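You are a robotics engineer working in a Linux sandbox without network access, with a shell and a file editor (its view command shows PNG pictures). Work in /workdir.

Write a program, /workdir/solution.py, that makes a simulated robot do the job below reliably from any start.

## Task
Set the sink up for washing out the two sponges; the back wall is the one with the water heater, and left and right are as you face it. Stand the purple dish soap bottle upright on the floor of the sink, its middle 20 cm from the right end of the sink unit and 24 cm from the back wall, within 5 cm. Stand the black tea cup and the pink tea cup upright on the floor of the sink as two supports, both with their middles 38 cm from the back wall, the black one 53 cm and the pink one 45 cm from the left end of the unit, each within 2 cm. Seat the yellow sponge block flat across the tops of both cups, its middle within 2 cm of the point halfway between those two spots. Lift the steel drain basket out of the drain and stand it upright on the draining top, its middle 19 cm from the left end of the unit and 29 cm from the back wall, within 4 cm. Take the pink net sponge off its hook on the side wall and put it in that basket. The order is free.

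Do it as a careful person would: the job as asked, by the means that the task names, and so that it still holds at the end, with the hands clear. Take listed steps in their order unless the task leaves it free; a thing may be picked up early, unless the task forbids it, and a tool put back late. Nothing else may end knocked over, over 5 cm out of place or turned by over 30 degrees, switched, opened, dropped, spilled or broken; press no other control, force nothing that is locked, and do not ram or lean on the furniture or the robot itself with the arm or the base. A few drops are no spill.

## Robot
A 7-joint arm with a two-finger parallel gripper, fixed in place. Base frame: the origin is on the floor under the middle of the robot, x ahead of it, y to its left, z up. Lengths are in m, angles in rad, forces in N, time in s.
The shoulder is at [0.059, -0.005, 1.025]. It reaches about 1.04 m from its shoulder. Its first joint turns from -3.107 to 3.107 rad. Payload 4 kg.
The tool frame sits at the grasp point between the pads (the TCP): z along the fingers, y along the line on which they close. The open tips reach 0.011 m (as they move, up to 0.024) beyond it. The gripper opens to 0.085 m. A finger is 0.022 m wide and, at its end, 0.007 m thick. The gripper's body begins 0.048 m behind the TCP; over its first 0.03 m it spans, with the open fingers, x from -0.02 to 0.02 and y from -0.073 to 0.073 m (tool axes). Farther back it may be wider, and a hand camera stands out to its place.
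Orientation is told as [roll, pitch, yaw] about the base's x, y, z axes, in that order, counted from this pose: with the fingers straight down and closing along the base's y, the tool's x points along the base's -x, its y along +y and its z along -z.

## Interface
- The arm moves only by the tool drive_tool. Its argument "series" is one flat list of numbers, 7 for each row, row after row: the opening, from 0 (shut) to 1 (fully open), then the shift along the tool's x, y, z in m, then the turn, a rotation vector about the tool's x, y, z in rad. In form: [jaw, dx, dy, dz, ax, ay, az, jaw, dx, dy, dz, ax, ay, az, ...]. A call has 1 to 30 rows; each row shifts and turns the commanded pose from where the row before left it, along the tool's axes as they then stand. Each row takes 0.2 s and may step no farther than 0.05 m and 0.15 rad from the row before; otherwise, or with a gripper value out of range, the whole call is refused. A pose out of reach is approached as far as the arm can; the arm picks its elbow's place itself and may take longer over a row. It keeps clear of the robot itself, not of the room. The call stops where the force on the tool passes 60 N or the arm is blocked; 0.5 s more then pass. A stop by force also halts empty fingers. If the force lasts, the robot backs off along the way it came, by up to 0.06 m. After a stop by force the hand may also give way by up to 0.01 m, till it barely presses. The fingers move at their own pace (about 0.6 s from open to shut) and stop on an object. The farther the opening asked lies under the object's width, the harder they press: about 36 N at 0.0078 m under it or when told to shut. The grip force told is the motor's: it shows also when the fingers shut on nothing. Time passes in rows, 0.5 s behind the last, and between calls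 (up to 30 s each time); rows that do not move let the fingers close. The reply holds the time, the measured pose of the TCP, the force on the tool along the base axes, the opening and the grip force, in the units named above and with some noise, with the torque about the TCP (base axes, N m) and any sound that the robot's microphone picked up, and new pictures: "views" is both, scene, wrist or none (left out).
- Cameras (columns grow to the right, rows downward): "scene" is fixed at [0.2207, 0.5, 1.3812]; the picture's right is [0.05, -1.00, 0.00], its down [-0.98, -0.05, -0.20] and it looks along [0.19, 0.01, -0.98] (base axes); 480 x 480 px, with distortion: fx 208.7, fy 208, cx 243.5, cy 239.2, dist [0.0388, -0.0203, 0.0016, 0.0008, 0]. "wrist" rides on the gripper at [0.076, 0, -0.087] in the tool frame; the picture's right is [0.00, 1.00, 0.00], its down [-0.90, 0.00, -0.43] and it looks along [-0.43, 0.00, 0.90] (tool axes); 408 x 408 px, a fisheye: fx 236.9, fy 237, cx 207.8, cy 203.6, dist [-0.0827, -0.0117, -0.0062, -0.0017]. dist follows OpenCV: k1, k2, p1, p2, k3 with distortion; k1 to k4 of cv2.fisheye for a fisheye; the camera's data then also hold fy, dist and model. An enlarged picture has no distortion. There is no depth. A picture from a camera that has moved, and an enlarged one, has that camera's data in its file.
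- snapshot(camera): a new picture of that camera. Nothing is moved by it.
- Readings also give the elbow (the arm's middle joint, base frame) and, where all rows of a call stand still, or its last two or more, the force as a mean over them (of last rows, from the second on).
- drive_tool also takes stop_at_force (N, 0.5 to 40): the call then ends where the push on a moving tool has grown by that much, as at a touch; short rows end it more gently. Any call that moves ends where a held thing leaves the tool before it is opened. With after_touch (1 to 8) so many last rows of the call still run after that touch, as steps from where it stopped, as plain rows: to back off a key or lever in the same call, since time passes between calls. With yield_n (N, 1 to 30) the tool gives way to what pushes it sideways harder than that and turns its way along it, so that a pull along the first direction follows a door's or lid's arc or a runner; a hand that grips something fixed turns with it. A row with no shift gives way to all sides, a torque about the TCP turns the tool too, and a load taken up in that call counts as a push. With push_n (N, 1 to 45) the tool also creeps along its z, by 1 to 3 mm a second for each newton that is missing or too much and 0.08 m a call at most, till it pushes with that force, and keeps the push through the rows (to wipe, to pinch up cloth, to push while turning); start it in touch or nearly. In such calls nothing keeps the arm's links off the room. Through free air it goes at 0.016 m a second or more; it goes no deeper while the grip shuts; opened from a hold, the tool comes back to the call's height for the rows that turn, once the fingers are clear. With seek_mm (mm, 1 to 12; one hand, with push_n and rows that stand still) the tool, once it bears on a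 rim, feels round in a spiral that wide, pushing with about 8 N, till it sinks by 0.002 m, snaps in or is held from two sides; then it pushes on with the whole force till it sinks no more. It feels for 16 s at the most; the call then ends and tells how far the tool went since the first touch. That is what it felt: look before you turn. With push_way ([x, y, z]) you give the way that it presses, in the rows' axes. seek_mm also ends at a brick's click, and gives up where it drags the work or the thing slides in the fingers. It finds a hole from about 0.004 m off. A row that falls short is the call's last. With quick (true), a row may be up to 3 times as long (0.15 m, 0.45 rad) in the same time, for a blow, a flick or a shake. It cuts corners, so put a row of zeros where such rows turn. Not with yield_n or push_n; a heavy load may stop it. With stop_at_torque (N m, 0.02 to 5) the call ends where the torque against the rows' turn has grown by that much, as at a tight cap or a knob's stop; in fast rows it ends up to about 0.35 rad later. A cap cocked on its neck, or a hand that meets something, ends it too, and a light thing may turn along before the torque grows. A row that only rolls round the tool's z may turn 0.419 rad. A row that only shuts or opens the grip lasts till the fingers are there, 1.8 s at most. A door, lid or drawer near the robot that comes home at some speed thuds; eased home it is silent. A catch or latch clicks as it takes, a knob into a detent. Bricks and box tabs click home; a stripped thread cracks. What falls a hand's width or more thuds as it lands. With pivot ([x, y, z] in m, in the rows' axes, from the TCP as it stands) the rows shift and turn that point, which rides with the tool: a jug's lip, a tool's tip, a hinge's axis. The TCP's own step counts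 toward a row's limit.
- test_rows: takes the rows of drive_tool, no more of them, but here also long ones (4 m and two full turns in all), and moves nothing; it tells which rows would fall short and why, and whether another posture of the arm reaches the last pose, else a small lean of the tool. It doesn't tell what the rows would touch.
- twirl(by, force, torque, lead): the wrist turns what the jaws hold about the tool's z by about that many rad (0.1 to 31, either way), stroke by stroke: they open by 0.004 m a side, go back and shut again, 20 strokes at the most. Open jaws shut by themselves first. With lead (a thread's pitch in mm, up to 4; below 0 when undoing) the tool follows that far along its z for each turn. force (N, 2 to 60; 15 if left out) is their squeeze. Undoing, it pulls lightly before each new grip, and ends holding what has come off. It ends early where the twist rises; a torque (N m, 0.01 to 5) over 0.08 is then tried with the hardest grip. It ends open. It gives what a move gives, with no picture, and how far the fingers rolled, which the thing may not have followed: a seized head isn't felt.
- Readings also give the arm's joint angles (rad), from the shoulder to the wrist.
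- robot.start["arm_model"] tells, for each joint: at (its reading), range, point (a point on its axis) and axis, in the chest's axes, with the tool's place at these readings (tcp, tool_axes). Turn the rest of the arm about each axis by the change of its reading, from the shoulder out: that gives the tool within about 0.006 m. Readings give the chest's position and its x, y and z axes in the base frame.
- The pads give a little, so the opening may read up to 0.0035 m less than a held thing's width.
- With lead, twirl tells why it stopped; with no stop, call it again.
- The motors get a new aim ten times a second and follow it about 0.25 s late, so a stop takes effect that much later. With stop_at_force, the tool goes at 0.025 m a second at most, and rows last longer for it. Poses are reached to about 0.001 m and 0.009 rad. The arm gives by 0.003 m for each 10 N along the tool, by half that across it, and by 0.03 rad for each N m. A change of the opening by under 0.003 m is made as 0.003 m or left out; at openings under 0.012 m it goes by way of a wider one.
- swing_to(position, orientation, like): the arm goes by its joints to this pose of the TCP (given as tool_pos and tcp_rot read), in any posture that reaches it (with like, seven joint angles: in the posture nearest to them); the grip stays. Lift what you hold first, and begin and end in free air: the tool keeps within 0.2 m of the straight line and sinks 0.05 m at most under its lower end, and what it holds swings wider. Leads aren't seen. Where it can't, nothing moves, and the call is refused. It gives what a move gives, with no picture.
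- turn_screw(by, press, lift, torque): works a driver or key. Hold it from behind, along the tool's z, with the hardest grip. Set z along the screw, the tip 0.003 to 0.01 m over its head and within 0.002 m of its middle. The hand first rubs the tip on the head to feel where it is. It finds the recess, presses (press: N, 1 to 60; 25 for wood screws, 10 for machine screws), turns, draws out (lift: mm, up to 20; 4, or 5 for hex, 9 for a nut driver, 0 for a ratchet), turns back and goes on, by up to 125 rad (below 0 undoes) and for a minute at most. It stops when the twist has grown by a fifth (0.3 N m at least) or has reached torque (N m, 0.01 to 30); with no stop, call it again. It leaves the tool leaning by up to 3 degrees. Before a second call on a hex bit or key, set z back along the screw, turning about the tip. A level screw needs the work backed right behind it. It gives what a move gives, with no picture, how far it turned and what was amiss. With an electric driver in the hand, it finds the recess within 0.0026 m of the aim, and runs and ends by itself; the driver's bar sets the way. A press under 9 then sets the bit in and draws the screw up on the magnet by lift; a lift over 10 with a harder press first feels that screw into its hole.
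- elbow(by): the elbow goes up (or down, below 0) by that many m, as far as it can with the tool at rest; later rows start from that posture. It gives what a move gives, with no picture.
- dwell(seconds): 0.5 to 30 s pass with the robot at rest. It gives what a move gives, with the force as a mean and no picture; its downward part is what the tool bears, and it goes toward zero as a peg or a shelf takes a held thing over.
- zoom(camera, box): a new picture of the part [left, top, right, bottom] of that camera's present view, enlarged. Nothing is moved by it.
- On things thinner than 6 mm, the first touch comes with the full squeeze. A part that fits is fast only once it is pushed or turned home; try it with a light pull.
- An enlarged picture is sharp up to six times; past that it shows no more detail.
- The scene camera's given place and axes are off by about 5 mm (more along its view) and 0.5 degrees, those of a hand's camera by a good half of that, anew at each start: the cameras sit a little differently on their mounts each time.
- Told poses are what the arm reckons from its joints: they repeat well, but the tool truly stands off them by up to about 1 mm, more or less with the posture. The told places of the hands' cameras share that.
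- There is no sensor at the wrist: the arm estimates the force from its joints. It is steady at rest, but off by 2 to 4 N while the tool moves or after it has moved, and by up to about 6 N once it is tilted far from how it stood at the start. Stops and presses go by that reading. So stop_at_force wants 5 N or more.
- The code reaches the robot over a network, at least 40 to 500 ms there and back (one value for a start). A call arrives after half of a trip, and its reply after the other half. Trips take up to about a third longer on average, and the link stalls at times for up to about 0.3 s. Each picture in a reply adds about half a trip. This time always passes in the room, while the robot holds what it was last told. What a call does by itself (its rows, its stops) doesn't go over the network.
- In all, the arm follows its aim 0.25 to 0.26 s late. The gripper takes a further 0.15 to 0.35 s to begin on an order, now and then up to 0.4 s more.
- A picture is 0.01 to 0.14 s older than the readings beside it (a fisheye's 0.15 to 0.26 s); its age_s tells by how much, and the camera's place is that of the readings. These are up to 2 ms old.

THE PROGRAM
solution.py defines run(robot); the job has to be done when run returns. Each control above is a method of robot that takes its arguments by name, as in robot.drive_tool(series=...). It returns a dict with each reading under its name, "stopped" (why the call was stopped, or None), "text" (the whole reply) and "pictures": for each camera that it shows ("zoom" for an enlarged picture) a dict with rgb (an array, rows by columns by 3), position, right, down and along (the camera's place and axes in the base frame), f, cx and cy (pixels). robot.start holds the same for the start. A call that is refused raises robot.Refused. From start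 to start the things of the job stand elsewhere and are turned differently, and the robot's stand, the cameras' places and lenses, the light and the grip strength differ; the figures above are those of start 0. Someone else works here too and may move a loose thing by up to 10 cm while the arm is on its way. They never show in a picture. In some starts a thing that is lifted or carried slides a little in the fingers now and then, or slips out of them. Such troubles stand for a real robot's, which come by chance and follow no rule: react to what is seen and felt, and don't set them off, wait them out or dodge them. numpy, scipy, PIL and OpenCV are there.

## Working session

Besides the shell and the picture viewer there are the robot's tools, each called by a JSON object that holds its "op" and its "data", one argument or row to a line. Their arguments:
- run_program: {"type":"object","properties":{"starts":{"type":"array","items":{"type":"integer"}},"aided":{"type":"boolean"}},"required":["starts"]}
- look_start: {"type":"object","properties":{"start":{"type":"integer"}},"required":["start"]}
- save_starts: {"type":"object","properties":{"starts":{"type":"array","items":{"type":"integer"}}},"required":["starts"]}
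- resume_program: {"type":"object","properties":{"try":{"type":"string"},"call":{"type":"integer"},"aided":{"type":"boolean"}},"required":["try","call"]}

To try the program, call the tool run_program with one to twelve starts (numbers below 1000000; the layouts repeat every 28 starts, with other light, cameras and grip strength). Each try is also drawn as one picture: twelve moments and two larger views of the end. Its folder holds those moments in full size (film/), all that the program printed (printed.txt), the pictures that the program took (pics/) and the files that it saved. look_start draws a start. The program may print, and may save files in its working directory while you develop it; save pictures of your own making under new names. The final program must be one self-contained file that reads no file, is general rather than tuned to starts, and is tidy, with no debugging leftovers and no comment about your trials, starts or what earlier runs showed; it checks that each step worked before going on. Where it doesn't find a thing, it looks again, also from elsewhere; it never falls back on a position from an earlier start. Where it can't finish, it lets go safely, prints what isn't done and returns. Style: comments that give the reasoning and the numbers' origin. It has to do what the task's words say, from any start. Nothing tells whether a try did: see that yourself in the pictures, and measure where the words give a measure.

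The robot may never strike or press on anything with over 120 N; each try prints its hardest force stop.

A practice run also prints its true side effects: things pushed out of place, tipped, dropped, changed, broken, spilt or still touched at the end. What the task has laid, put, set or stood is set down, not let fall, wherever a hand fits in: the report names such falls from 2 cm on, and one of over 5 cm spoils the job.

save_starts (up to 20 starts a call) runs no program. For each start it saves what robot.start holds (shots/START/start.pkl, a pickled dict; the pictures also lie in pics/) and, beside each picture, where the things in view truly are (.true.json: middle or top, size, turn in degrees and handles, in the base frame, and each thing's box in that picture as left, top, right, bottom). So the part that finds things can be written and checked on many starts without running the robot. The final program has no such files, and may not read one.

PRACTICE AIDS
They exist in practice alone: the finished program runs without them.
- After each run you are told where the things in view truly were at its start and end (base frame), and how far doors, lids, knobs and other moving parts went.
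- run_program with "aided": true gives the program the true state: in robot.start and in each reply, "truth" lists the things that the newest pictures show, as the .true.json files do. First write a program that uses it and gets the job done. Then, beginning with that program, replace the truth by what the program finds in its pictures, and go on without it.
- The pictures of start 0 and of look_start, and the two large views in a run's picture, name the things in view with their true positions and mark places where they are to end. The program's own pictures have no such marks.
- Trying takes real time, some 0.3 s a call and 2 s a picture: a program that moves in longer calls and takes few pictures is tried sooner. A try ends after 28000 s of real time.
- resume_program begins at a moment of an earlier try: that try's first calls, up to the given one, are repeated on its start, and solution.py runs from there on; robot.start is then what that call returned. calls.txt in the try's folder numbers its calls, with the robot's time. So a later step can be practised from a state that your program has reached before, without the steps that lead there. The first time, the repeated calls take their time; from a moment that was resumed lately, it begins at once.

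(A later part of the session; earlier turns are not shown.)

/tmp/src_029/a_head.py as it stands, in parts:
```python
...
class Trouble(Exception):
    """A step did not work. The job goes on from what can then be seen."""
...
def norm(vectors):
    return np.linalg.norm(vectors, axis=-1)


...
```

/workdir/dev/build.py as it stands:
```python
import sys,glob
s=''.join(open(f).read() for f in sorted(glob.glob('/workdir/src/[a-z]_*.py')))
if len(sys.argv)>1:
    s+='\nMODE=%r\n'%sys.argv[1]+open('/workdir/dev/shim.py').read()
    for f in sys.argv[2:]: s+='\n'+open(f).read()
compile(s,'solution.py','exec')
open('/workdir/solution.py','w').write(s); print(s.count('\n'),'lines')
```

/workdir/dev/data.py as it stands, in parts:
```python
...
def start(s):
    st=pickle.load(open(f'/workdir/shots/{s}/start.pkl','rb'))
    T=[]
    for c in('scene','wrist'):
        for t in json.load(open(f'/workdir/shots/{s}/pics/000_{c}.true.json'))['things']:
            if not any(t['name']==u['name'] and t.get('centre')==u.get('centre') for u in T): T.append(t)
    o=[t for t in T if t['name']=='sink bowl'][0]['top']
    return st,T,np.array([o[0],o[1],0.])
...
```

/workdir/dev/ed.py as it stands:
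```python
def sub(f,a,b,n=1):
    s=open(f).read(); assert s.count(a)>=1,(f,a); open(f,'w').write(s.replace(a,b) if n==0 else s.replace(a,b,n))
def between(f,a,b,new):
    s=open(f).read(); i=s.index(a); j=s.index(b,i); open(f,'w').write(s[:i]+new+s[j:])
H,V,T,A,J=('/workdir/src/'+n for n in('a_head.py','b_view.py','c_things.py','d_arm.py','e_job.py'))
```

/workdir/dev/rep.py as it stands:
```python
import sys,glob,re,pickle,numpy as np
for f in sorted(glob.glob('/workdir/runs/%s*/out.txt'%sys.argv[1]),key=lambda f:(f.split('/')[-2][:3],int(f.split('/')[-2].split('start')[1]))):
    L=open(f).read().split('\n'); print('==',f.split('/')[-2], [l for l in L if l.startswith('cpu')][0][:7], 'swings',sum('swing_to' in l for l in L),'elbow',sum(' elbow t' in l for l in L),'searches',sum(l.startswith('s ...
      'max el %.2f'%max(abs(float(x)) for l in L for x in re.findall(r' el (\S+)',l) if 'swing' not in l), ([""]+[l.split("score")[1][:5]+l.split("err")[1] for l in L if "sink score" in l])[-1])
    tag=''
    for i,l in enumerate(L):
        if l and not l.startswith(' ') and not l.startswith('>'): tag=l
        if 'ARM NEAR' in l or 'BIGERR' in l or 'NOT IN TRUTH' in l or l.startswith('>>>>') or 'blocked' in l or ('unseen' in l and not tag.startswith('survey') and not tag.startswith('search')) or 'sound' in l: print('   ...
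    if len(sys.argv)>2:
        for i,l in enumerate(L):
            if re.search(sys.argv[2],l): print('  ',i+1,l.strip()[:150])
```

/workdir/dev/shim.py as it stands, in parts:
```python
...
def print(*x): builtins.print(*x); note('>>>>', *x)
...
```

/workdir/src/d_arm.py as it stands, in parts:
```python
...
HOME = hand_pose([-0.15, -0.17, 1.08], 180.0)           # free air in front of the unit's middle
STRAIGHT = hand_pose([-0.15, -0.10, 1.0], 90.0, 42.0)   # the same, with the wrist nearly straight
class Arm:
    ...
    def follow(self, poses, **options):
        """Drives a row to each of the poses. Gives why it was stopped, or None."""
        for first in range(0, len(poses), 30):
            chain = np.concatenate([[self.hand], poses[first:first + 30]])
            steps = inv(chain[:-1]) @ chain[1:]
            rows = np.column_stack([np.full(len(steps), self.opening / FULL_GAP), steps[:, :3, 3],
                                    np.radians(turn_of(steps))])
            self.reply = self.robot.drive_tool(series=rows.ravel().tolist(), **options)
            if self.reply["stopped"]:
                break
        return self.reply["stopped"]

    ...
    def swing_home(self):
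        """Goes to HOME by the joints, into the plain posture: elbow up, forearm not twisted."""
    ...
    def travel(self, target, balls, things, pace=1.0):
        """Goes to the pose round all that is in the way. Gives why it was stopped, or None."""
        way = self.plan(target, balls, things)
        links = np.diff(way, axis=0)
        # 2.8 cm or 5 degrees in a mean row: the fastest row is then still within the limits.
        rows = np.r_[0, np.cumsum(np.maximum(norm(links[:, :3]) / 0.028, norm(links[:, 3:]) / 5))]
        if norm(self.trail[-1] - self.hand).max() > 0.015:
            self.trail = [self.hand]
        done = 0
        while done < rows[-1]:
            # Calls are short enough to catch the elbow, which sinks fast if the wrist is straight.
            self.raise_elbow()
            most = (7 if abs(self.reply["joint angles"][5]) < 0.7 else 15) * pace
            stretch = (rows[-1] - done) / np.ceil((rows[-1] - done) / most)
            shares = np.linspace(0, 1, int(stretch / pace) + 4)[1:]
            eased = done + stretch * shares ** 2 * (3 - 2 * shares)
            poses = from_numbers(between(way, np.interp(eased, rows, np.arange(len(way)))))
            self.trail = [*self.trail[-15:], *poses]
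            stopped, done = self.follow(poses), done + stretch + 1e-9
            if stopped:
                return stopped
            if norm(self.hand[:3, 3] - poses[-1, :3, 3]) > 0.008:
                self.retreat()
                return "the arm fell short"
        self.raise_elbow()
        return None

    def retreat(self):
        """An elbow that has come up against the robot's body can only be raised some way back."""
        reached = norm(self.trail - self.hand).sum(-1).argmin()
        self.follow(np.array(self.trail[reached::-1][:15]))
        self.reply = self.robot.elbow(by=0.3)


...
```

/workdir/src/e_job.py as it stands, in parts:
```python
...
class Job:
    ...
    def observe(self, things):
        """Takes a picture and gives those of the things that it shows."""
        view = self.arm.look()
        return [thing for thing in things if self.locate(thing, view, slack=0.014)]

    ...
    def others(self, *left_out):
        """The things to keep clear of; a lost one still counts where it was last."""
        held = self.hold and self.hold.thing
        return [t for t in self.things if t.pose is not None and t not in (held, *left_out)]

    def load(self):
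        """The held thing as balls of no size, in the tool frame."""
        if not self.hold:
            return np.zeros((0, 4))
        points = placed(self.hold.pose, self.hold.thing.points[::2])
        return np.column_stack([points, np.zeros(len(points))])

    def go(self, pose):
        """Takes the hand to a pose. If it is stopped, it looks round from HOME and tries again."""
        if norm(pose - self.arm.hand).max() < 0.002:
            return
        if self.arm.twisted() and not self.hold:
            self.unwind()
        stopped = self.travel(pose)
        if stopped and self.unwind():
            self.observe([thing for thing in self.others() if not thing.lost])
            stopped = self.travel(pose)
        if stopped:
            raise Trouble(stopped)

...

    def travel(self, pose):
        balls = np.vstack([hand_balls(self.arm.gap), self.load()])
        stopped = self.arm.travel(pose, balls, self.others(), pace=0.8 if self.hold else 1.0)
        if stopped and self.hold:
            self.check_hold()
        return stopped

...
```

```bash
cd /workdir && f=runs/034_start51/out.txt; n=$(grep -n "^move drain" $f | head -1 | cut -d: -f1); m=$(grep -n "^move net" $f | head -1 | cut -d: -f1); sed -n "$n,${m}p" $f | sed 's/F \[[^]]*\]//; s/drive_tool/d/' | grep -v "unseen\|   at \|look\|held truth" | cut -c1-140; grep -B3 -A2 swing_to $f | tail -14 | sed 's/F \[[^]]*\]//; s/drive_tool/d/' | cut -c1-140; grep -c Refused $f; python - <<'E'
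import pickle
s=pickle.load(open('/workdir/shots/0/start.pkl','rb'))
print(s['arm_model']['range'])
E
```

```text
move drain basket
pick drain basket
  #93 d t=189 [ -0.111  -0.082   0.9   134.307  30.883   0.361] gap 0.0303 0.1  q [ 0.6  0.4 -0.   2.1  2.2 -0.5 -1.4] el -0.01 
  #94 d t=191 [ -0.133  -0.087   0.96  110.906  33.808   1.414] gap 0.0303 0.1  q [ 1.   0.2  0.1  2.2  2.4 -0.3 -2.1] el 0.01 
  #95 d t=193 [-0.144 -0.092  0.983 97.68  36.383  0.099] gap 0.0303 0.1  q [ 1.7  0.1  0.7  2.2  2.9 -0.2 -3. ] el 0.03 
  #96 d t=197 [ -0.103  -0.08    0.88  141.536  30.025   0.987] gap 0.0303 0.1  q [ 0.5  0.5 -0.1  2.   2.3 -0.6 -1.4] el -0.02 
  #97 elbow t=198 [ -0.103  -0.08    0.88  141.421  30.025   0.987] gap 0.0303 0.2  q [ 0.5  0.5 -0.1  2.   2.3 -0.6 -1.4] el -0.02 
  #98 d t=200 [ -0.042  -0.031   0.797 170.545  14.976 -10.079] gap 0.0303 0.1  q [ 0.6  0.7 -0.   1.8  2.6 -0.5 -1.1] el -0.00 
  #99 d t=203 [  0.019   0.022   0.716 200.316   0.    -21.028] gap 0.0303 0.1  q [ 0.5  0.9 -0.1  1.7  2.7 -0.2 -0.5] el -0.03 
close_in drain basket
  #101 d t=206 [  0.013   0.029   0.672 198.139  -0.    -20.798] gap 0.0303 0.1  q [ 0.5  1.  -0.2  1.7  2.6 -0.1 -0.5] el -0.04 
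  #103 d t=209 [  0.008   0.044   0.631 198.765  -0.293 -21.199] gap 0.0303 0.1  q [ 0.5  1.1 -0.2  1.6  2.6 -0.1 -0.5] el -0.05 
  #105 d t=212 [  0.008   0.043   0.631 198.787  -0.41  -21.314] gap 0.0037 19.7  q [ 0.5  1.1 -0.2  1.6  2.6 -0.1 -0.5] el -0.05 
lift drain basket
  #107 d t=215 [  0.008   0.044   0.751 198.766  -0.293 -21.314] gap 0.0037 19.9  q [ 0.6  0.9 -0.   1.7  2.6 -0.3 -0.5] el -0.01 
  #108 d t=217 [  0.008   0.044   0.751 198.766  -0.293 -21.314] gap 0.0037 20.1  q [ 0.6  0.9 -0.   1.7  2.6 -0.3 -0.5] el -0.01 
   slide [ 0.  0. -1.]
carry drain basket
  #110 d t=220 [ -0.095   0.026   0.813 212.061  -3.212 -27.017] gap 0.0037 19.5  q [ 0.6  0.7 -0.2  1.8  2.6 -0.2 -0.5] el -0.04 
  #111 d t=222 [ -0.198   0.023   0.886 220.911  -2.248 -25.083] gap 0.0037 20.0  q [ 1.   0.6  0.1  1.7  2.6 -0.5 -0.6] el 0.01 
  #112 d t=225 [ -0.314   0.019   0.923 230.896  -1.355 -23.201] gap 0.0037 19.8  q [ 1.2  0.6  0.2  1.5  2.7 -0.7 -0.7] el 0.02 
  #113 d t=227 [ -0.443   0.018   0.923 239.56   -0.293 -21.371] gap 0.0037 19.7  q [ 1.4  0.8  0.2  1.2  2.7 -0.9 -0.8] el 0.03 
  #114 d t=229 [ -0.442   0.018   0.923 239.56   -0.293 -21.371] gap 0.0037 19.5  q [ 1.4  0.8  0.2  1.2  2.7 -0.9 -0.8] el 0.03 
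   slide [ 0.  0. -1.]
set_down drain basket
  #116 d t=230 [ -0.442   0.018   0.923 239.56   -0.293 -21.371] gap 0.0037 20.2  q [ 1.4  0.8  0.2  1.2  2.7 -0.9 -0.8] el 0.03 
  #117 d t=235 [ -0.443   0.019   0.882 240.098  -0.411 -21.6  ] gap 0.0037 19.9  q [ 1.4  0.8  0.2  1.2  2.7 -0.8 -0.8] el 0.03 stopped in 
let_go drain basket
  #118 d t=237 [ -0.443   0.018   0.882 240.065  -0.234 -21.199] gap 0.03 0.0  q [ 1.4  0.8  0.2  1.2  2.7 -0.8 -0.8] el 0.03 
  #119 d t=239 [ -0.415   0.001   0.966 239.95   -0.234 -21.199] gap 0.03 0.1  q [ 1.4  0.7  0.3  1.2  2.7 -1.  -0.8] el 0.03 
move net sponge
--
  #264 elbow t=450 [-0.05  -0.1    0.941 67.372 36.211 -0.198] gap 0.0851 0.2  q [ 1.9  1.4  2.2  2.3  1.6 -1.5 -2.3] el 0.30 
  #265 d t=452 [-0.15  -0.1    1.    90.136 41.998  0.   ] gap 0.0851 0.0  q [ 1.9  1.5  2.5  2.3  1.5 -1.9 -2.1] el 0.26 
  #266 elbow t=453 [-0.15  -0.1    1.    90.088 41.998  0.14 ] gap 0.0851 0.1  q [ 1.9  1.5  2.5  2.3  1.5 -1.9 -2.1] el 0.26 
  #267 swing_to t=471 [ -0.15   -0.17    1.08  179.746   0.115  -0.286] gap 0.0851 0.1  q [ 1.   0.2 -0.   1.5  0.   1.4  1.3] el -0.00 
  #268 d t=474 [  0.001  -0.155   0.982 135.243  14.782   0.112] gap 0.0851 0.0  q [ 0.6  0.2  0.2  1.9 -0.3  1.   1.3] el 0.01 
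  #269 d t=477 [ 0.15  -0.14   0.882 89.876 30.195 -0.104] gap 0.0851 0.0  q [ 0.2  0.4  0.1  2.2 -1.2  0.4  1.8] el 0.01 
--
   at net sponge [-0.422  0.002  0.8  ] 144.0 tilt 0 scores [0.48] [0.49] err [-6.  1. -1.] -5
survey 
  #335 d t=609 [-0.149 -0.1    1.    89.665 42.284  0.093] gap 0.0851 0.1  q [ 0.7  0.1 -0.5  2.2  1.2  0.4 -1.5] el -0.02 
  #336 swing_to t=618 [ -0.15   -0.17    1.08  179.919   0.115  -0.   ] gap 0.0851 0.0  q [ 1.   0.2 -0.1  1.5  0.   1.4  1.3] el -0.01 
  #337 d t=621 [ -0.1    -0.19    1.06  134.813  13.579  -0.112] gap 0.0851 0.1  q [ 0.8  0.   0.   1.8 -0.2  1.1  0.8] el -0.00 
  #338 d t=624 [-0.049 -0.21   1.04  90.251 26.814 -0.   ] gap 0.0851 0.0  q [ 0.7 -0.2 -0.   2.2 -0.   0.7  0. ] el 0.01 
0
[[-3.05433, 3.05433], [-2.19911, 2.19911], [-3.05433, 3.05433], [0.03491, 2.53073], [-3.05433, 3.05433], [-2.04204, 2.04204], [-3.05433, 3.05433]]
```

```bash
cd /workdir && f=runs/034_start51/out.txt; grep -E "^  #(7[6-9]|8[0-9]|9[0-2]) " $f | grep -v look | sed 's/F \[[^]]*\]//; s/drive_tool/d/' | cut -c1-140;  echo; grep -E "^  #(32[0-9]|33[0-4]) " $f | grep -v look | sed 's/F \[[^]]*\]//; s/drive_tool/d/' | cut -c1-140; python - <<'E'
import pickle,numpy as np
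np.set_printoptions(precision=3,suppress=True)
s=pickle.load(open('/workdir/shots/0/start.pkl','rb'))
for k,v in s['arm_model'].items(): print(k,np.array(v) if not isinstance(v,str) else v)
E
```

```text
  #76 d t=156 [ -0.499  -0.1     0.859 175.424  24.981  -0.107] gap 0.0851 0.0  q [ 1.4  0.8 -0.   1.4  2.6 -0.7 -1.9] el -0.01 
  #78 d t=159 [ -0.499  -0.099   0.86  175.45   24.981  -0.   ] gap 0.0648 23.9  q [ 1.4  0.8 -0.   1.4  2.6 -0.7 -1.9] el -0.01 
  #80 d t=161 [ -0.498  -0.1     0.9   175.392  24.924  -0.   ] gap 0.0648 24.0  q [ 1.4  0.7  0.   1.4  2.7 -0.8 -2. ] el 0.00 
  #81 d t=163 [ -0.498  -0.1     0.9   175.348  24.924   0.054] gap 0.0648 24.0  q [ 1.4  0.7  0.   1.4  2.6 -0.8 -2. ] el 0.00 
  #83 d t=166 [ -0.282  -0.085   0.896 177.716  24.981   0.375] gap 0.0644 22.7  q [ 1.   0.6 -0.1  1.7  2.6 -0.8 -1.5] el -0.01 
  #84 d t=169 [ -0.105  -0.071   0.78  180.269  24.809  -0.215] gap 0.0644 22.8  q [ 0.6  0.8 -0.1  1.7  2.6 -0.8 -1. ] el -0.02 
  #85 d t=171 [ -0.105  -0.07    0.78  180.785  24.809  -0.215] gap 0.0644 23.7  q [ 0.6  0.8 -0.1  1.7  2.6 -0.8 -1. ] el -0.02 
  #87 d t=172 [ -0.105  -0.07    0.78  180.288  25.21    0.107] gap 0.0644 22.8  q [ 0.6  0.8 -0.1  1.7  2.6 -0.8 -1. ] el -0.02 
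  #88 d t=179 [ -0.106  -0.071   0.707 180.282  24.809  -0.161] gap 0.0644 23.1  q [ 0.5  1.  -0.1  1.7  2.6 -0.6 -0.9] el -0.03 
  #89 d t=181 [ -0.104  -0.07    0.699 180.288  25.21    0.107] gap 0.0644 22.6  q [ 0.5  1.  -0.1  1.7  2.6 -0.6 -0.9] el -0.03 stopped in 
  #90 d t=183 [ -0.104  -0.07    0.699 180.288  25.21    0.107] gap 0.0851 0.1  q [ 0.5  1.  -0.1  1.7  2.6 -0.6 -0.9] el -0.03 
  #91 d t=185 [ -0.066  -0.071   0.781 180.288  25.21    0.107] gap 0.0851 0.0  q [ 0.5  0.8 -0.1  1.7  2.6 -0.8 -0.9] el -0.02 

  #321 d t=569 [ 0.084 -0.074  1.144 54.085 44.978  0.63 ] gap 0.0414 6.2  q [ 0.4 -0.  -0.3  1.8  0.6  0.7 -1. ] el 0.00 
  #322 d t=573 [ -0.107  -0.071   1.086 101.996  29.794  -0.   ] gap 0.0414 6.6  q [ 0.5  0.1 -0.4  1.8 -0.   0.8  0.1] el -0.01 
  #323 d t=577 [ -0.298  -0.067   1.031 148.807  15.298   0.   ] gap 0.0414 7.1  q [ 0.8  0.5 -0.6  1.4  0.1  1.1  0.5] el -0.07 
  #325 d t=581 [ -0.418   0.003   1.    148.877  59.876   0.556] gap 0.0414 6.8  q [ 0.5  0.8 -1.   1.8 -0.  -0.   0.8] el -0.18 
  #326 elbow t=586 [ -0.418   0.003   0.999 148.982  59.875   0.486] gap 0.0414 7.0  q [ 0.9  0.6 -0.2  1.8  1.4 -0.5 -0.8] el -0.04 
  #327 d t=587 [ -0.418   0.003   0.999 148.925  59.875   0.486] gap 0.0414 6.6  q [ 0.9  0.6 -0.2  1.8  1.4 -0.5 -0.8] el -0.04 
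  #329 d t=589 [ -0.419   0.003   0.998 149.144  59.59    0.665] gap 0.0414 7.1  q [ 0.9  0.6 -0.2  1.8  1.4 -0.5 -0.9] el -0.04 
  #330 d t=596 [ -0.418   0.003   0.926 149.204  59.99    0.416] gap 0.0414 6.7  q [ 1.   0.7 -0.2  1.9  1.1 -0.6 -0.5] el -0.04 
  #331 d t=598 [ -0.42    0.003   0.902 149.34   60.334   0.55 ] gap 0.0414 6.9  q [ 1.   0.8 -0.2  1.9  1.  -0.6 -0.4] el -0.04 
  #332 d t=601 [ -0.419   0.003   0.902 149.349  60.335   0.619] gap 0.0851 0.1  q [ 1.   0.8 -0.2  1.9  1.  -0.6 -0.4] el -0.04 
  #333 d t=603 [ -0.352  -0.037   0.942 149.159  59.937   0.971] gap 0.0851 0.0  q [ 0.9  0.6 -0.2  2.   1.2 -0.7 -0.5] el -0.03 
at [-0.176  0.601 -0.829  1.415  0.446  1.319  2.465]
range [[-3.054  3.054]
 [-2.199  2.199]
 [-3.054  3.054]
 [ 0.035  2.531]
 [-3.054  3.054]
 [-2.042  2.042]
 [-3.054  3.054]]
point [[ 0.06   0.    -0.128]
 [ 0.059 -0.005  0.   ]
 [ 0.175 -0.032  0.173]
 [ 0.289 -0.048  0.35 ]
 [ 0.444  0.083  0.3  ]
 [ 0.523  0.147  0.274]
 [ 0.524  0.147  0.107]]
axis [[ 0.     0.     1.   ]
 [ 0.175  0.985  0.   ]
 [-0.556  0.099 -0.825]
 [-0.48   0.772  0.417]
 [-0.756 -0.605  0.249]
 [-0.625  0.78  -0.001]
 [-0.001  0.     1.   ]]
slides [False False False False False False False]
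tcp [ 0.524  0.147 -0.035]
tool_axes [[-1.     0.001 -0.001]
 [ 0.001  1.    -0.   ]
 [ 0.001 -0.    -1.   ]]
```

```bash
cd /workdir && python - <<'E'
exec(open('/workdir/dev/ed.py').read())
between(J,'''        stopped = self.travel(pose)
        if stopped and self.unwind():''','''    def travel(self, pose):''','''        if not self.travel(pose):
            return
        self.arm.retreat()
        self.unwind()
        self.observe([thing for thing in self.others() if not thing.lost])
        stopped = self.travel(pose)
        if stopped:
            self.arm.retreat()
            raise Trouble(stopped)

    def unwind(self):
        """Brings the arm HOME in its plain posture. Only a nearly straight wrist unwinds without a
        wide swing; one that is wound far reaches its ends a few centimetres short of STRAIGHT."""
        self.travel(STRAIGHT)
        if norm((self.arm.hand - STRAIGHT)[:3, 3]) < 0.09:
            with contextlib.suppress(self.robot.Refused):
                self.arm.swing_home()

''')
sub(A,'''                self.retreat()
                return "the arm fell short"''','''                return "the arm fell short"''')
sub(A,'''        """An elbow that has come up against the robot's body can only be raised some way back."""''','''        """Goes some way back: there an elbow that has met the robot's body can be raised again."""''')
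E
awk 'length>100' src/*.py; cat dev/mkresume.py; grep -n "look" runs/034_start51/out.txt | sed -n 18,33p | cut -c1-60;  grep -E "^  #(6[4-9]|7[0-5]) " runs/034_start51/out.txt | grep -v look | sed 's/F \[[^]]*\]//; s/drive_tool/d/' | cut -c1-140
```

```text
import sys,pickle
run,i,lost=sys.argv[1],int(sys.argv[2]),sys.argv[3:]
e=pickle.load(open(f'/workdir/runs/{run}/log.pkl','rb'))[i]
open('/workdir/dev/x4.py','w').write('''
FRAME=np.array(%r)
POSES={k:np.array(v) for k,v in %r.items()}
def before_run(job):
    job.arm.frame=FRAME
    job.robot.start=dict(job.robot.start,arm_model=dict(point=[[0,0,0],[0.0625,-0.0048,0]]))
    job.arm.reply=job.robot.dwell(seconds=.5)
    for t in job.things: t.pose=POSES[t.name]; t.lost=any(n in t.name for n in %r)
    job.find_unit=lambda: None
    survey=job.survey
    def skip(): job.survey=survey
    job.survey=skip
    job.run()
'''%(e['frame'].tolist(),{k:v.tolist() for k,v in e['poses'].items()},lost))
115:  #65 look 17 move:pink cup
127:  #73 look 18 close_in:black cup
130:  #75 look 19 close_in:black cup
133:  #77 look 20 close_in:black cup
136:  #79 look 21 pick:black cup
140:  #82 look 22 lift:black cup
147:  #86 look 23 carry:black cup
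158:  #92 look 24 move:black cup
170:  #100 look 25 close_in:drain basket
174:  #102 look 26 close_in:drain basket
177:  #104 look 27 close_in:drain basket
180:  #106 look 28 pick:drain basket
184:  #109 look 29 lift:drain basket
193:  #115 look 30 carry:drain basket
202:  #120 look 31 move:drain basket
258:  #171 look 32 search:net sponge
  #64 d t=134 [ -0.148  -0.081   0.782 164.825  24.924  -0.107] gap 0.0851 0.0  q [ 0.6  0.7 -0.1  1.9  2.4 -0.5 -1.1] el -0.03 
  #66 d t=137 [ -0.15   -0.084   0.862 139.095  28.304  -0.105] gap 0.0851 0.0  q [ 0.7  0.5 -0.1  2.1  2.2 -0.4 -1.4] el -0.02 
  #67 d t=139 [ -0.151  -0.088   0.943 112.873  31.284   0.154] gap 0.0851 0.0  q [ 1.1  0.2  0.2  2.1  2.4 -0.3 -2.2] el 0.02 
  #68 d t=141 [ -0.153  -0.092   0.967 101.985  33.404  -0.709] gap 0.0851 0.0  q [ 1.5  0.2  0.6  2.2  2.8 -0.3 -2.8] el 0.04 
  #69 d t=145 [ -0.15   -0.084   0.849 142.833  27.789   0.369] gap 0.0851 0.2  q [ 0.6  0.5 -0.2  2.   2.4 -0.4 -1.5] el -0.04 
  #70 elbow t=146 [ -0.15   -0.085   0.849 142.833  27.789   0.369] gap 0.0851 0.1  q [ 0.6  0.5 -0.2  2.   2.4 -0.4 -1.5] el -0.04 
  #71 d t=148 [ -0.306  -0.093   0.894 159.114  26.299  -0.479] gap 0.0851 0.1  q [ 1.   0.5 -0.1  1.8  2.6 -0.6 -1.8] el -0.02 
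  #72 d t=150 [ -0.463  -0.102   0.941 174.819  25.096   0.482] gap 0.0851 0.1  q [ 1.3  0.6 -0.1  1.4  2.7 -0.9 -2. ] el -0.01 
  #74 d t=153 [ -0.479  -0.1     0.901 174.985  24.981  -0.268] gap 0.0851 0.0  q [ 1.3  0.7 -0.1  1.5  2.7 -0.8 -2. ] el -0.01 
```

```bash
cd /workdir && python dev/mkresume.py 034_start51 31 && python dev/build.py log dev/x4.py; grep -E "^  #([3-6][0-9]) " runs/034_start51/out.txt | grep -v look | sed 's/gap.*F \[[^]]*\]//; s/drive_tool/d/' | cut -c1-110 | sed -n 1,22p
```

```text
1664 lines
  #30 d t=66 [  0.032   0.016   0.837 112.023  40.795  -0.   ]  q [-0.1  0.8 -0.7  2.  -0.4 -0.   1.2] el -0.1
  #31 elbow t=71 [  0.031   0.016   0.838 112.095  40.795  -0.095]  q [ 0.2  0.7 -0.3  2.   1.4 -0.3 -0.7] el 
  #32 d t=74 [  0.157   0.061   0.804 102.929  39.993   0.429]  q [ 0.1  0.9 -0.2  1.7  1.8 -0.3 -1.1] el -0.0
  #33 d t=75 [  0.156   0.061   0.805 103.023  40.107   0.381]  q [ 0.1  0.9 -0.2  1.7  1.8 -0.3 -1.1] el -0.0
  #35 d t=76 [  0.155   0.062   0.805 103.043  39.993   0.429]  q [ 0.1  0.9 -0.2  1.7  1.8 -0.3 -1.1] el -0.0
  #36 d t=81 [  0.156   0.061   0.765 103.101  39.992  -0.095]  q [ 0.1  0.9 -0.3  1.7  1.6 -0.3 -0.8] el -0.0
  #37 d t=83 [  0.156   0.061   0.765 103.085  40.107  -0.   ]  q [ 0.1  1.  -0.3  1.7  1.6 -0.3 -0.8] el -0.0
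  #38 d t=85 [  0.169   0.005   0.835 103.043  40.107  -0.095]  q [ 0.   0.7 -0.2  1.9  1.8 -0.4 -1. ] el -0.0
  #40 d t=88 [ 0.011 -0.04   0.928 97.995 35.123  0.499]  q [ 0.5  0.3  0.   2.1  2.1 -0.3 -1.8] el -0.00 
  #41 d t=91 [-0.09  -0.074  0.981 90.799 35.123 -0.699]  q [ 1.6  0.2  0.7  2.2  2.9 -0.3 -3. ] el 0.04 
  #42 d t=95 [  0.17    0.004   0.834 102.903  40.107   0.238]  q [ 0.1  0.7 -0.1  1.9  1.7 -0.5 -1. ] el -0.0
  #43 elbow t=96 [  0.169   0.004   0.834 102.861  40.107   0.143]  q [ 0.1  0.7 -0.1  1.9  1.7 -0.5 -1. ] el 
  #44 d t=98 [ -0.004  -0.033   0.872 123.872  34.893  -0.35 ]  q [ 0.4  0.5 -0.1  2.   2.  -0.5 -1.2] el -0.0
  #45 d t=101 [ -0.179  -0.067   0.907 146.593  30.31    0.259]  q [ 0.8  0.4 -0.   1.9  2.3 -0.6 -1.5] el -0.
  #46 d t=103 [ -0.353  -0.1     0.941 167.944  24.924  -0.   ]  q [ 1.2  0.5  0.   1.7  2.6 -0.8 -1.8] el -0.
  #48 d t=107 [ -0.372  -0.098   0.9   167.969  24.981   0.107]  q [ 1.2  0.6 -0.   1.7  2.6 -0.7 -1.8] el -0.
  #50 d t=110 [ -0.39   -0.094   0.86  167.969  24.981   0.107]  q [ 1.2  0.7 -0.   1.7  2.6 -0.6 -1.8] el -0.
  #52 d t=112 [ -0.39   -0.094   0.86  167.944  24.981  -0.   ]  q [ 1.2  0.6 -0.   1.7  2.6 -0.6 -1.8] el -0.
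  #54 d t=114 [ -0.39   -0.094   0.9   167.944  24.981  -0.   ]  q [ 1.2  0.6 -0.   1.7  2.6 -0.7 -1.9] el -0.
  #55 d t=116 [ -0.39   -0.094   0.9   167.944  24.981  -0.   ]  q [ 1.2  0.6 -0.   1.7  2.6 -0.7 -1.9] el -0.
  #57 d t=119 [ -0.247  -0.081   0.875 166.59   23.72   -0.162]  q [ 0.9  0.6 -0.   1.8  2.6 -0.7 -1.6] el -0.
  #58 d t=122 [ -0.186  -0.071   0.739 164.932  25.21   -0.375]  q [ 0.7  0.9 -0.2  1.9  2.4 -0.4 -1.2] el -0.
```

{"op": "resume_program", "data": {
  "try": "034_start51",
  "call": 120,
  "aided": true
}}

```text
start 51: the program ran to its end; ended at 397 s after 71 calls; force stops 0; side effects: none; picture: runs/035_start51/film.png
truly, at the start (base frame, m): dish soap bottle middle [0.16, 0.721, 0.894], turned -165.0 degrees; sink bowl top [0.485, 0.35, 0.64], turned -45.0 degrees; tea cup middle [0.061, 0.639, 0.839], turned 117.0 degrees; tea cup middle [0.141, 0.566, 0.839], turned -45.0 degrees; kitchen sponge middle [0.516, 0.205, 0.655]; drain basket middle [0.52, 0.382, 0.588], turned -25.0 degrees; draining top top [0.127, 0.651, 0.8], turned -45.0 degrees; net sponge middle [0.662, 0.066, 1.163], turned -40.0 degrees; heater outlet hose middle [0.483, 0.523, 0.988], turned to 0.0 degrees (shut 0.0, open 40.0); heater ignition button middle [0.451, 0.593, 1.093], slid to -0.0 (shut 0.0, open 0.005); heater outlet lever middle [0.513, 0.409, 0.94], turned to 0.0 degrees (shut 0.0, open 70.0); heater temperature dial middle [0.462, 0.604, 1.093], turned to 100.0 degrees (shut 0.0, open 200.0); heater capacity slider middle [0.459, 0.647, 1.018], slid to 0.032 (shut 0.0, open 0.032); heater battery drawer middle [0.392, 0.781, 1.076], slid to 0.0 (shut 0.0, open 0.085); spare gas cock middle [0.295, 0.836,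 0.897], turned to 0.0 degrees (shut 0.0, open 90.0)
truly, at the end (base frame, m): dish soap bottle middle [0.639, 0.293, 0.734], turned 149.0 degrees; sink bowl top [0.485, 0.35, 0.64], turned -45.0 degrees; tea cup middle [0.358, 0.378, 0.679], turned 125.0 degrees; tea cup middle [0.3, 0.437, 0.679], turned -48.0 degrees; kitchen sponge middle [0.33, 0.405, 0.733]; drain basket middle [0.182, 0.686, 0.838], turned 16.0 degrees; draining top top [0.127, 0.651, 0.8], turned -45.0 degrees; net sponge middle [0.194, 0.651, 0.876], turned 109.0 degrees; heater outlet lever middle [0.513, 0.409, 0.94], turned to 0.0 degrees (shut 0.0, open 70.0); heater outlet hose middle [0.483, 0.523, 0.988], turned to 0.0 degrees (shut 0.0, open 40.0); heater ignition button middle [0.451, 0.593, 1.093], slid to -0.0 (shut 0.0, open 0.005); heater temperature dial middle [0.462, 0.604, 1.093], turned to 100.0 degrees (shut 0.0, open 200.0); heater water valve middle [0.655, 0.54, 1.049], turned to 180.0 degrees (shut 0.0, open 180.0)
truly, parts that move: heater outlet hose turns from 0 (shut) to 40 (open) degrees: 0 at the start, 0 to 0 on the way, 0 at the end; heater ignition button slides from 0 (shut) to 5 (open) mm: -0 at the start, -0 to -0 on the way, -0 at the end; heater outlet lever turns from 0 (shut) to 70 (open) degrees: 0 at the start, 0 to 0 on the way, 0 at the end; heater temperature dial turns from 0 (shut) to 200 (open) degrees: 100 at the start, 100 to 100 on the way, 100 at the end; heater capacity slider slides from 0 (shut) to 32 (open) mm: 32 at the start, 32 to 32 on the way, 32 at the end; heater battery drawer slides from 0 (shut) to 85 (open) mm: 0 at the start, 0 to 0 on the way, 0 at the end; spare gas cock turns from 0 (shut) to 90 (open) degrees: 0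 at the start, 0 to 0 on the way, 0 at the end; heater water valve turns from 0 (shut) to 180 (open) degrees: 180 at the start, 180 to 180 on the way, 180 at the end
All is in place.
```

```bash
cd /workdir && head -24 runs/035_start51/out.txt | grep -v look | sed 's/gap.*F \[[^]]*\]//; s/drive_tool/d/' | cut -c1-120;  grep -E "^  #(2[4-9]) " runs/034_start51/out.txt | grep -v look | sed 's/gap.*F \[[^]]*\]//; s/drive_tool/d/' | cut -c1-120; grep -A3 swing runs/035_start51/out.txt | tail -5 | sed 's/gap.*F \[[^]]*\]//; s/drive_tool/d/' | cut -c1-120
```

```text
  #1 dwell t=240 [ -0.415   0.001   0.966 240.054  -0.176 -21.199]  q [ 1.4  0.7  0.3  1.2  2.7 -1.  -0.8] el 0.03 
move net sponge
pick net sponge
  #2 d t=244 [ -0.326  -0.032   0.978 190.096  13.554 -14.453]  q [ 1.5  0.5  0.5  1.5  2.6 -1.  -1.4] el 0.06 
  #3 d t=247 [ -0.242  -0.066   0.989 139.676  27.073  -7.577]  q [ 1.6  0.3  0.7  1.9  2.5 -0.6 -2. ] el 0.07 
  #4 d t=250 [ -0.197  -0.082   0.995 114.237  33.728  -4.396]  q [ 1.5  0.2  0.5  2.1  2.9 -0.3 -2.8] el 0.03 
  #5 d t=252 [ -0.183  -0.087   0.996 107.062  36.234  -3.264]  q [ 1.7  0.1  0.6  2.1  3.  -0.3 -3. ] el 0.03 
  #6 swing_to t=265 [ -0.151  -0.17    1.08  179.804  -0.172   0.   ]  q [ 1.   0.2 -0.   1.5  0.   1.4  1.3] el -0.00 
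  #7 d t=269 [ -0.017  -0.138   1.13  120.231  20.226   0.384]  q [ 0.7  0.   0.2  1.6 -0.3  1.3  0.9] el 0.00 
  #8 d t=272 [ 0.114 -0.108  1.181 59.853 39.993 -0.334]  q [ 0.6 -0.1  0.   1.7  0.3  0.8 -0.4] el -0.00 
  #9 d t=276 [ 0.247 -0.075  1.231 -0.058 59.989  0.   ]  q [ 0.8  0.4  0.   1.3  1.   1.5 -1.6] el 0.00 
close_in net sponge
   at net sponge [ 0.332 -0.075  1.094] 5.0 tilt 0 scores [0.83] [] err [-4.  1.  2.] -0
  #11 d t=279 [ 0.288 -0.079  1.208  5.056 60.103 -0.104]  q [ 0.7  0.3  0.1  1.4  1.1  1.3 -1.6] el 0.00 
   at net sponge [ 0.332 -0.075  1.094] 7.0 tilt 0 scores [0.8] [] err [-3.  1.  2.] 2
  #13 d t=282 [ 0.326 -0.075  1.186  6.884 60.103  0.069]  q [ 0.6  0.4  0.1  1.5  1.1  1.1 -1.6] el 0.01 
   at net sponge [ 0.331 -0.076  1.094] 5.0 tilt 0 scores [0.73] [] err [-4.  1.  2.] -0
  #15 d t=284 [ 0.326 -0.075  1.187  6.917 60.218  0.103]  q [ 0.6  0.4  0.1  1.5  1.1  1.1 -1.6] el 0.00 
lift net sponge
  #17 d t=286 [ 0.325 -0.075  1.192  6.95  60.103  0.138]  q [ 0.6  0.4  0.1  1.4  1.1  1.1 -1.6] el 0.00 
  #24 d t=54 [ -0.483   0.026   0.966 149.078  40.107   0.095]  q [ 1.1  0.7 -0.3  1.4 -0.3  0.5  0.8] el -0.04 
  #26 d t=57 [ -0.347   0.014   0.966 138.807  40.279   0.19 ]  q [ 0.9  0.5 -0.4  1.7 -0.5  0.3  0.9] el -0.05 
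  #27 d t=60 [ -0.216   0.004   0.939 129.832  39.993   0.238]  q [ 0.5  0.5 -0.5  1.9 -0.5  0.2  1.1] el -0.08 
  #28 d t=62 [ -0.094  -0.004   0.881 120.782  40.28    0.76 ]  q [ 0.1  0.7 -0.8  2.  -0.5  0.   1.2] el -0.14 
  #29 elbow t=63 [ -0.094  -0.004   0.881 120.74   40.28    0.665]  q [ 0.1  0.7 -0.8  2.  -0.5  0.   1.2] el -0.13 
  #6 swing_to t=265 [ -0.151  -0.17    1.08  179.804  -0.172   0.   ]  q [ 1.   0.2 -0.   1.5  0.   1.4  1.3] el -0.00 
  #7 d t=269 [ -0.017  -0.138   1.13  120.231  20.226   0.384]  q [ 0.7  0.   0.2  1.6 -0.3  1.3  0.9] el 0.00 
  #8 d t=272 [ 0.114 -0.108  1.181 59.853 39.993 -0.334]  q [ 0.6 -0.1  0.   1.7  0.3  0.8 -0.4] el -0.00 
  #9 d t=276 [ 0.247 -0.075  1.231 -0.058 59.989  0.   ]  q [ 0.8  0.4  0.   1.3  1.   1.5 -1.6] el 0.00 
```

```bash
cd /workdir; grep -l "left the tool" runs/*/out.txt; grep -H "slipped\|come up well" runs/*/printed.txt | cut -c1-120; ls dev; cat dev/x5.py | head -30
```

```text
runs/007_start6/out.txt
runs/013_start23/out.txt
runs/016_start27/out.txt
runs/018_start28/out.txt
runs/024_start30/out.txt
runs/025_start30/out.txt
runs/028_start30/out.txt
runs/029_start41/out.txt
runs/033_start46/out.txt
runs/013_start23/printed.txt:drain basket: slipped out
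runs/016_start27/printed.txt:black cup: it did not come up well, so it is gripped anew
runs/016_start27/printed.txt:net sponge: it slipped out of the fingers
runs/018_start28/printed.txt:pink cup: it slipped out of the fingers
runs/018_start29/printed.txt:pink cup: it did not come up well, so it is gripped anew
runs/024_start30/printed.txt:black cup: it slipped out of the fingers
runs/024_start30/printed.txt:black cup: it did not come up well, so it is gripped anew
runs/024_start30/printed.txt:black cup: it slipped out of the fingers
runs/025_start30/printed.txt:black cup: it slipped out of the fingers
runs/028_start30/printed.txt:pink cup: it slipped out of the fingers
runs/029_start41/printed.txt:pink cup: it slipped out of the fingers
runs/033_start46/printed.txt:drain basket: it slipped out of the fingers
build.py
data.py
ed.py
lib.py
m.png
m1.png
m_scene_0.png
m_scene_12.png
m_scene_24.png
m_wrist_0.png
m_wrist_12.png
m_wrist_24.png
meas.py
meas2.py
mkresume.py
mock.py
mont.py
ov.py
rep.py
shim.py
show.py
t_col.py
t_col2.py
t_crop.py
t_feat.py
t_find.py
t_flip.py
t_hand.py
t_hold.py
t_hold2.py
t_ik.py
t_lie.py
t_lift.py
t_ly.py
t_ly2.py
t_ly3.py
t_ly4.py
t_mast.py
t_mast2.py
t_net.py
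t_net2.py
t_net3.py
t_net4.py
t_net5.py
t_netlight.py
t_prof.py
t_room.py
t_shape.py
t_sink.py
t_sink2.py
t_swing.py
tab.py
troubles.py
x1.py
x2.py
x3.py
x4.py
x5.py
x6.py
FRAME=np.array([[0.7024636661168518, 0.7117196061551713, 0.0, 0.517882591386953], [-0.7117196061551713, 0.7024636661168517, 0.0, 0.31866211514256537], [0.0, 0.0, 1.0, 0.0], [0.0, 0.0, 0.0, 1.0]])
def before_run(job):
    a=job.arm; a.frame=FRAME; R=job.robot
    R.start=dict(R.start,arm_model=dict(point=[[0,0,0],[0.0654,0.0007,0]]))
    a.reply=R.dwell(seconds=.5); a.set_fingers(0.0); a.set_fingers(.085)
    A=hand_numbers(a.hand); B=np.array([-0.265,-0.140,0.870,88,23,-0.8])
    sh=np.linspace(0,1,10)[1:]; e=sh**2*(3-2*sh)
    a.follow(from_numbers(A+e[:,None]*(B-A)))
    E=np.array(a.reply['elbow'])
    builtins.print(hand_numbers(a.hand).round(3),E,'mast %.3f'%norm(E[:2]-[-.04,.19]),a.reply['joint angles'],a.reply['wrist_force'],a.reply['stopped'])
    for k in range(4):
        r=R.r.elbow(by=-.01); E=np.array(r['elbow']); builtins.print(E,'mast %.3f'%norm(E[:2]-[-.04,.19]),r['joint angles'],r['wrist_force'],r['stopped'])
```

```bash
cd /workdir && f=runs/016_start27/out.txt; n=$(grep -n "left the tool" $f | head -1 | cut -d: -f1); sed -n "$((n-14)),$((n+12))p" $f | sed 's/F \[[^]]*\]//; s/drive_tool/d/' | cut -c1-130; cat runs/016_start27/printed.txt; cat dev/x6.py | head -20; python - <<'E'
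import pickle
L=pickle.load(open('/workdir/runs/016_start27/log.pkl','rb'))
print([(i,e['call'],e['tag']) for i,e in enumerate(L) if 175<e['call']<200]); print(L[-1].keys())
E
```

```text
  #180 d t=304 [ 0.322 -0.07   1.199 -0.457 59.875  0.347] gap 0.0852 0.1  q [ 0.7  0.4  0.2  1.3  1.   1.3 -1.6] el 0.02 
  #181 look 68 close_in:net sponge
   at net sponge [ 0.326 -0.075  1.109] 0.0 tilt 0 scores [0.41] [0.43] err [-6. -2. 15.] -6
  #182 d t=306 [ 0.321 -0.071  1.204 -0.425 60.164  0.794] gap 0.0384 6.5  q [ 0.7  0.4  0.2  1.3  1.   1.3 -1.6] el 0.02 
  #183 look 69 pick:net sponge
lift net sponge
  #184 d t=308 [ 0.322 -0.07   1.205 -0.138 59.875  0.382] gap 0.0384 6.3  q [ 0.7  0.4  0.2  1.3  1.   1.3 -1.6] el 0.02 
  #185 d t=309 [ 0.313 -0.071  1.212 -0.104 60.047  0.415] gap 0.038 5.6  q [ 0.7  0.4  0.2  1.3  1.   1.3 -1.6] el 0.02 
  #186 d t=310 [ 0.303 -0.071  1.218 -0.776 60.108  0.968] gap 0.038 5.2  q [ 0.7  0.4  0.2  1.3  1.   1.3 -1.6] el 0.02 
  #187 d t=313 [ 0.278 -0.074  1.224 -1.207 61.32   1.51 ] gap 0.038 6.4  q [ 0.8  0.4  0.2  1.3  1.   1.4 -1.6] el 0.02 
  #188 look 70 lift:net sponge
      held truth: centre-tcp [ 0.0037  0.0023 -0.0356] tilt 38 yaw -36.0 [1.109, 1.266]
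   slide [-4.  0.  0.]
check_supports net sponge
  #189 d t=315 [ 0.219 -0.067  1.203 10.968 56.9    1.039] gap 0.0376 0.0  q [ 0.8  0.3  0.1  1.5  1.   1.3 -1.6] el 0.01 stopped 
  #190 d t=317 [ 0.219 -0.067  1.203 10.851 56.785  1.041] gap 0.0852 0.1  q [ 0.8  0.3  0.1  1.5  1.   1.3 -1.6] el 0.01 
  #191 d t=319 [ 0.144 -0.083  1.253 10.913 56.786  1.115] gap 0.0852 0.2  q [ 1.   0.3  0.   1.3  1.   1.5 -1.6] el 0.00 
>>>> net sponge: it slipped out of the fingers
search net sponge
  #192 d t=323 [ 0.118 -0.066  0.873  0.01  30.195 -0.208] gap 0.0852 0.1  q [ 0.8  0.7  0.   1.7  0.7  0.9 -2. ] el 0.00 
  #193 look 71 search:net sponge
   unseen net sponge scores [0.] [] 
  #194 d t=326 [ 0.17  -0.114  0.883 45.253 25.096 -0.589] gap 0.0852 0.0  q [ 0.3  0.4 -0.2  2.   0.8  0.4 -1.2] el -0.03 
  #195 d t=329 [ 0.218 -0.167  0.872 90.042 30.31   0.207] gap 0.0852 0.1  q [-0.8  0.7 -1.   2.1  0.8  0.3  0.1] el -0.17 
  #196 elbow t=333 [ 0.218 -0.166  0.873 90.    30.367  0.259] gap 0.0852 0.1  q [-0.4  0.5 -0.4  2.1 -0.8  0.3  1.6] el -0.06 
  #197 look 72 search:net sponge
   unseen net sponge scores [0.] [] 
black cup: it did not come up well, so it is gripped anew
net sponge: could not get the fingers round it
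net sponge: could not get the fingers round it
net sponge: it slipped out of the fingers
net sponge: could not get the fingers round it
net sponge: could not get the fingers round it
net sponge: could not get the fingers round it
net sponge: could not get the fingers round it
net sponge: could not get the fingers round it
net sponge: could not get the fingers round it
net sponge: could not get the fingers round it
net sponge: could not get the fingers round it
net sponge: could not get the fingers round it
net sponge: could not get the fingers round it
net sponge: could not get the fingers round it
net sponge: could not get the fingers round it
Not done: net sponge
def before_run(job):
    R=job.robot; builtins.print(R.start['text'][:420])
    for by in (-.02,-.02,-.02):
        r=R.r.elbow(by=by); E=np.array(r['elbow']); builtins.print(E,'mast %.3f'%norm(E[:2]-[-.04,.19]),r['joint angles'],r['wrist_force'],r['stopped'], r['text'][:200].split('\n')[0])
[(66, 177, 'close_in:net sponge'), (67, 179, 'close_in:net sponge'), (68, 181, 'close_in:net sponge'), (69, 183, 'pick:net sponge'), (70, 188, 'lift:net sponge'), (71, 193, 'search:net sponge'), (72, 197, 'search:net sponge'), (73, 199, 'search:net sponge')]
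dict_keys(['picture', 'gap', 'frame', 'true_frame', 'hand', 'truth', 'tag', 'call', 'held', 'in_hand', 'poses'])
```

```bash
cd /workdir && python dev/mkresume.py 016_start27 70 net && sed -i 's/    job.find_unit=lambda: None/    net=job.things[4]; net.pose=net.at_rest(shift([.219,-.067,1.11]),FLOOR_Z); job.things[5].lost=True; job.things[0].lost=True\n    job.find_unit=lambda: None/' dev/x4.py && python dev/build.py log dev/x4.py
```

```text
1665 lines
```

{"op": "resume_program", "data": {
  "try": "016_start27",
  "call": 191,
  "aided": true
}}

```text
start 27: the program ran to its end; ended at 466 s after 81 calls; force stops 0; side effects: none; picture: runs/036_start27/film.png
truly, at the start (base frame, m): dish soap bottle middle [0.077, 0.721, 0.894], turned -56.0 degrees; sink bowl top [0.485, 0.35, 0.64], turned -45.0 degrees; tea cup middle [-0.003, 0.675, 0.839], turned 165.0 degrees; tea cup middle [0.128, 0.565, 0.839], turned -135.0 degrees; kitchen sponge middle [0.516, 0.205, 0.655]; drain basket middle [0.52, 0.382, 0.588], turned -25.0 degrees; draining top top [0.127, 0.651, 0.8], turned -45.0 degrees; net sponge middle [0.662, 0.066, 1.163], turned -40.0 degrees; heater outlet lever middle [0.513, 0.409, 0.94], turned to 0.0 degrees (shut 0.0, open 70.0); heater outlet hose middle [0.483, 0.523, 0.988], turned to 0.0 degrees (shut 0.0, open 40.0); heater ignition button middle [0.451, 0.593, 1.093], slid to -0.0 (shut 0.0, open 0.005); heater temperature dial middle [0.462, 0.604, 1.093], turned to 100.0 degrees (shut 0.0, open 200.0); heater capacity slider middle [0.459, 0.647, 1.018], slid to 0.032 (shut 0.0, open 0.032); cold tap spout middle [0.675, 0.415, 0.922], turned to 0.0 degrees (shut 0.0, open 100.0)
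truly, at the end (base frame, m): dish soap bottle middle [0.64, 0.291, 0.734], turned -121.0 degrees; sink bowl top [0.485, 0.35, 0.64], turned -45.0 degrees; tea cup middle [0.36, 0.382, 0.679], turned 164.0 degrees; tea cup middle [0.305, 0.438, 0.679], turned -130.0 degrees; kitchen sponge middle [0.329, 0.414, 0.733]; drain basket middle [0.19, 0.688, 0.838], turned 13.0 degrees; draining top top [0.127, 0.651, 0.8], turned -45.0 degrees; net sponge middle [0.2, 0.653, 0.876], turned 106.0 degrees; heater outlet lever middle [0.513, 0.409, 0.94], turned to 0.0 degrees (shut 0.0, open 70.0); heater outlet hose middle [0.483, 0.523, 0.988], turned to 0.0 degrees (shut 0.0, open 40.0); heater ignition button middle [0.451, 0.593, 1.093], slid to -0.0 (shut 0.0, open 0.005); heater temperature dial middle [0.462, 0.604, 1.093], turned to 100.0 degrees (shut 0.0, open 200.0); heater capacity slider middle [0.459, 0.647, 1.018], slid to 0.032 (shut 0.0, open 0.032); heater water valve middle [0.655, 0.54, 1.049], turned to 180.0 degrees (shut 0.0, open 180.0)
truly, parts that move: heater outlet lever turns from 0 (shut) to 70 (open) degrees: 0 at the start, 0 to 0 on the way, 0 at the end; heater outlet hose turns from 0 (shut) to 40 (open) degrees: 0 at the start, 0 to 0 on the way, 0 at the end; heater ignition button slides from 0 (shut) to 5 (open) mm: -0 at the start, -0 to -0 on the way, -0 at the end; heater temperature dial turns from 0 (shut) to 200 (open) degrees: 100 at the start, 100 to 100 on the way, 100 at the end; heater capacity slider slides from 0 (shut) to 32 (open) mm: 32 at the start, 32 to 32 on the way, 32 at the end; cold tap spout turns from 0 (shut) to 100 (open) degrees: 0 at the start, 0 to 0 on the way, 0 at the end; heater water valve turns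 from 0 (shut) to 180 (open) degrees: 180 at the start, 180 to 180 on the way, 180 at the end; heater battery drawer slides from 0 (shut) to 85 (open) mm: 0 at the start, 0 to 0 on the way, 0 at the end
All is in place.
```

```bash
cd /workdir && python dev/rep.py 036 | cut -c1-150 | head; grep -v "drive_tool\|elbow\|look" runs/036_start27/out.txt | grep -i "net\|^move\|slide" | cut -c1-130 | head -32
```

```text
== 036_start27 cpu 4.8 swings 0 elbow 6 searches 1 close_ins 2 max el 0.17 
   85 close_in yellow sponge | unseen black cup scores [0.27] [0.32 0.29 0.26]
   134 survey  | >>>> All is in place.
   unseen net sponge scores [] [] 
   unseen net sponge scores [] [] 
   unseen net sponge scores [] [] 
   unseen net sponge scores [0.09] [0.09] 
   at net sponge [ 0.331 -0.073  1.092] 0.0 tilt 0 scores [0.68] [] err [-12.   0.   1.] -0
move net sponge
pick net sponge
close_in net sponge
   at net sponge [ 0.341 -0.07   1.092] 1.0 tilt 0 scores [0.8] [] err [-1.  2.  1.] 1
   at net sponge [ 0.341 -0.072  1.092] 0.0 tilt 0 scores [0.81] [] err [-1.  1.  1.] -0
   at net sponge [ 0.341 -0.071  1.092] -4.0 tilt 0 scores [0.74] [] err [-2.  1.  1.] -4
lift net sponge
   slide [-0. -0. -0.]
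check_supports net sponge
carry net sponge
   slide [0. 0. 0.]
set_down net sponge
let_go net sponge
   at net sponge [-0.415  0.026  0.8  ] 63.0 tilt 0 scores [0.34] [0.38] err [-3. 24. -3.] -89
move yellow sponge
   slide [ 0.  0. -5.]
   slide [ 2.  0. -3.]
   at net sponge [-0.417  0.01   0.8  ] 144.0 tilt 0 scores [0.28] [0.61] err [-5.  8. -3.] -8
```

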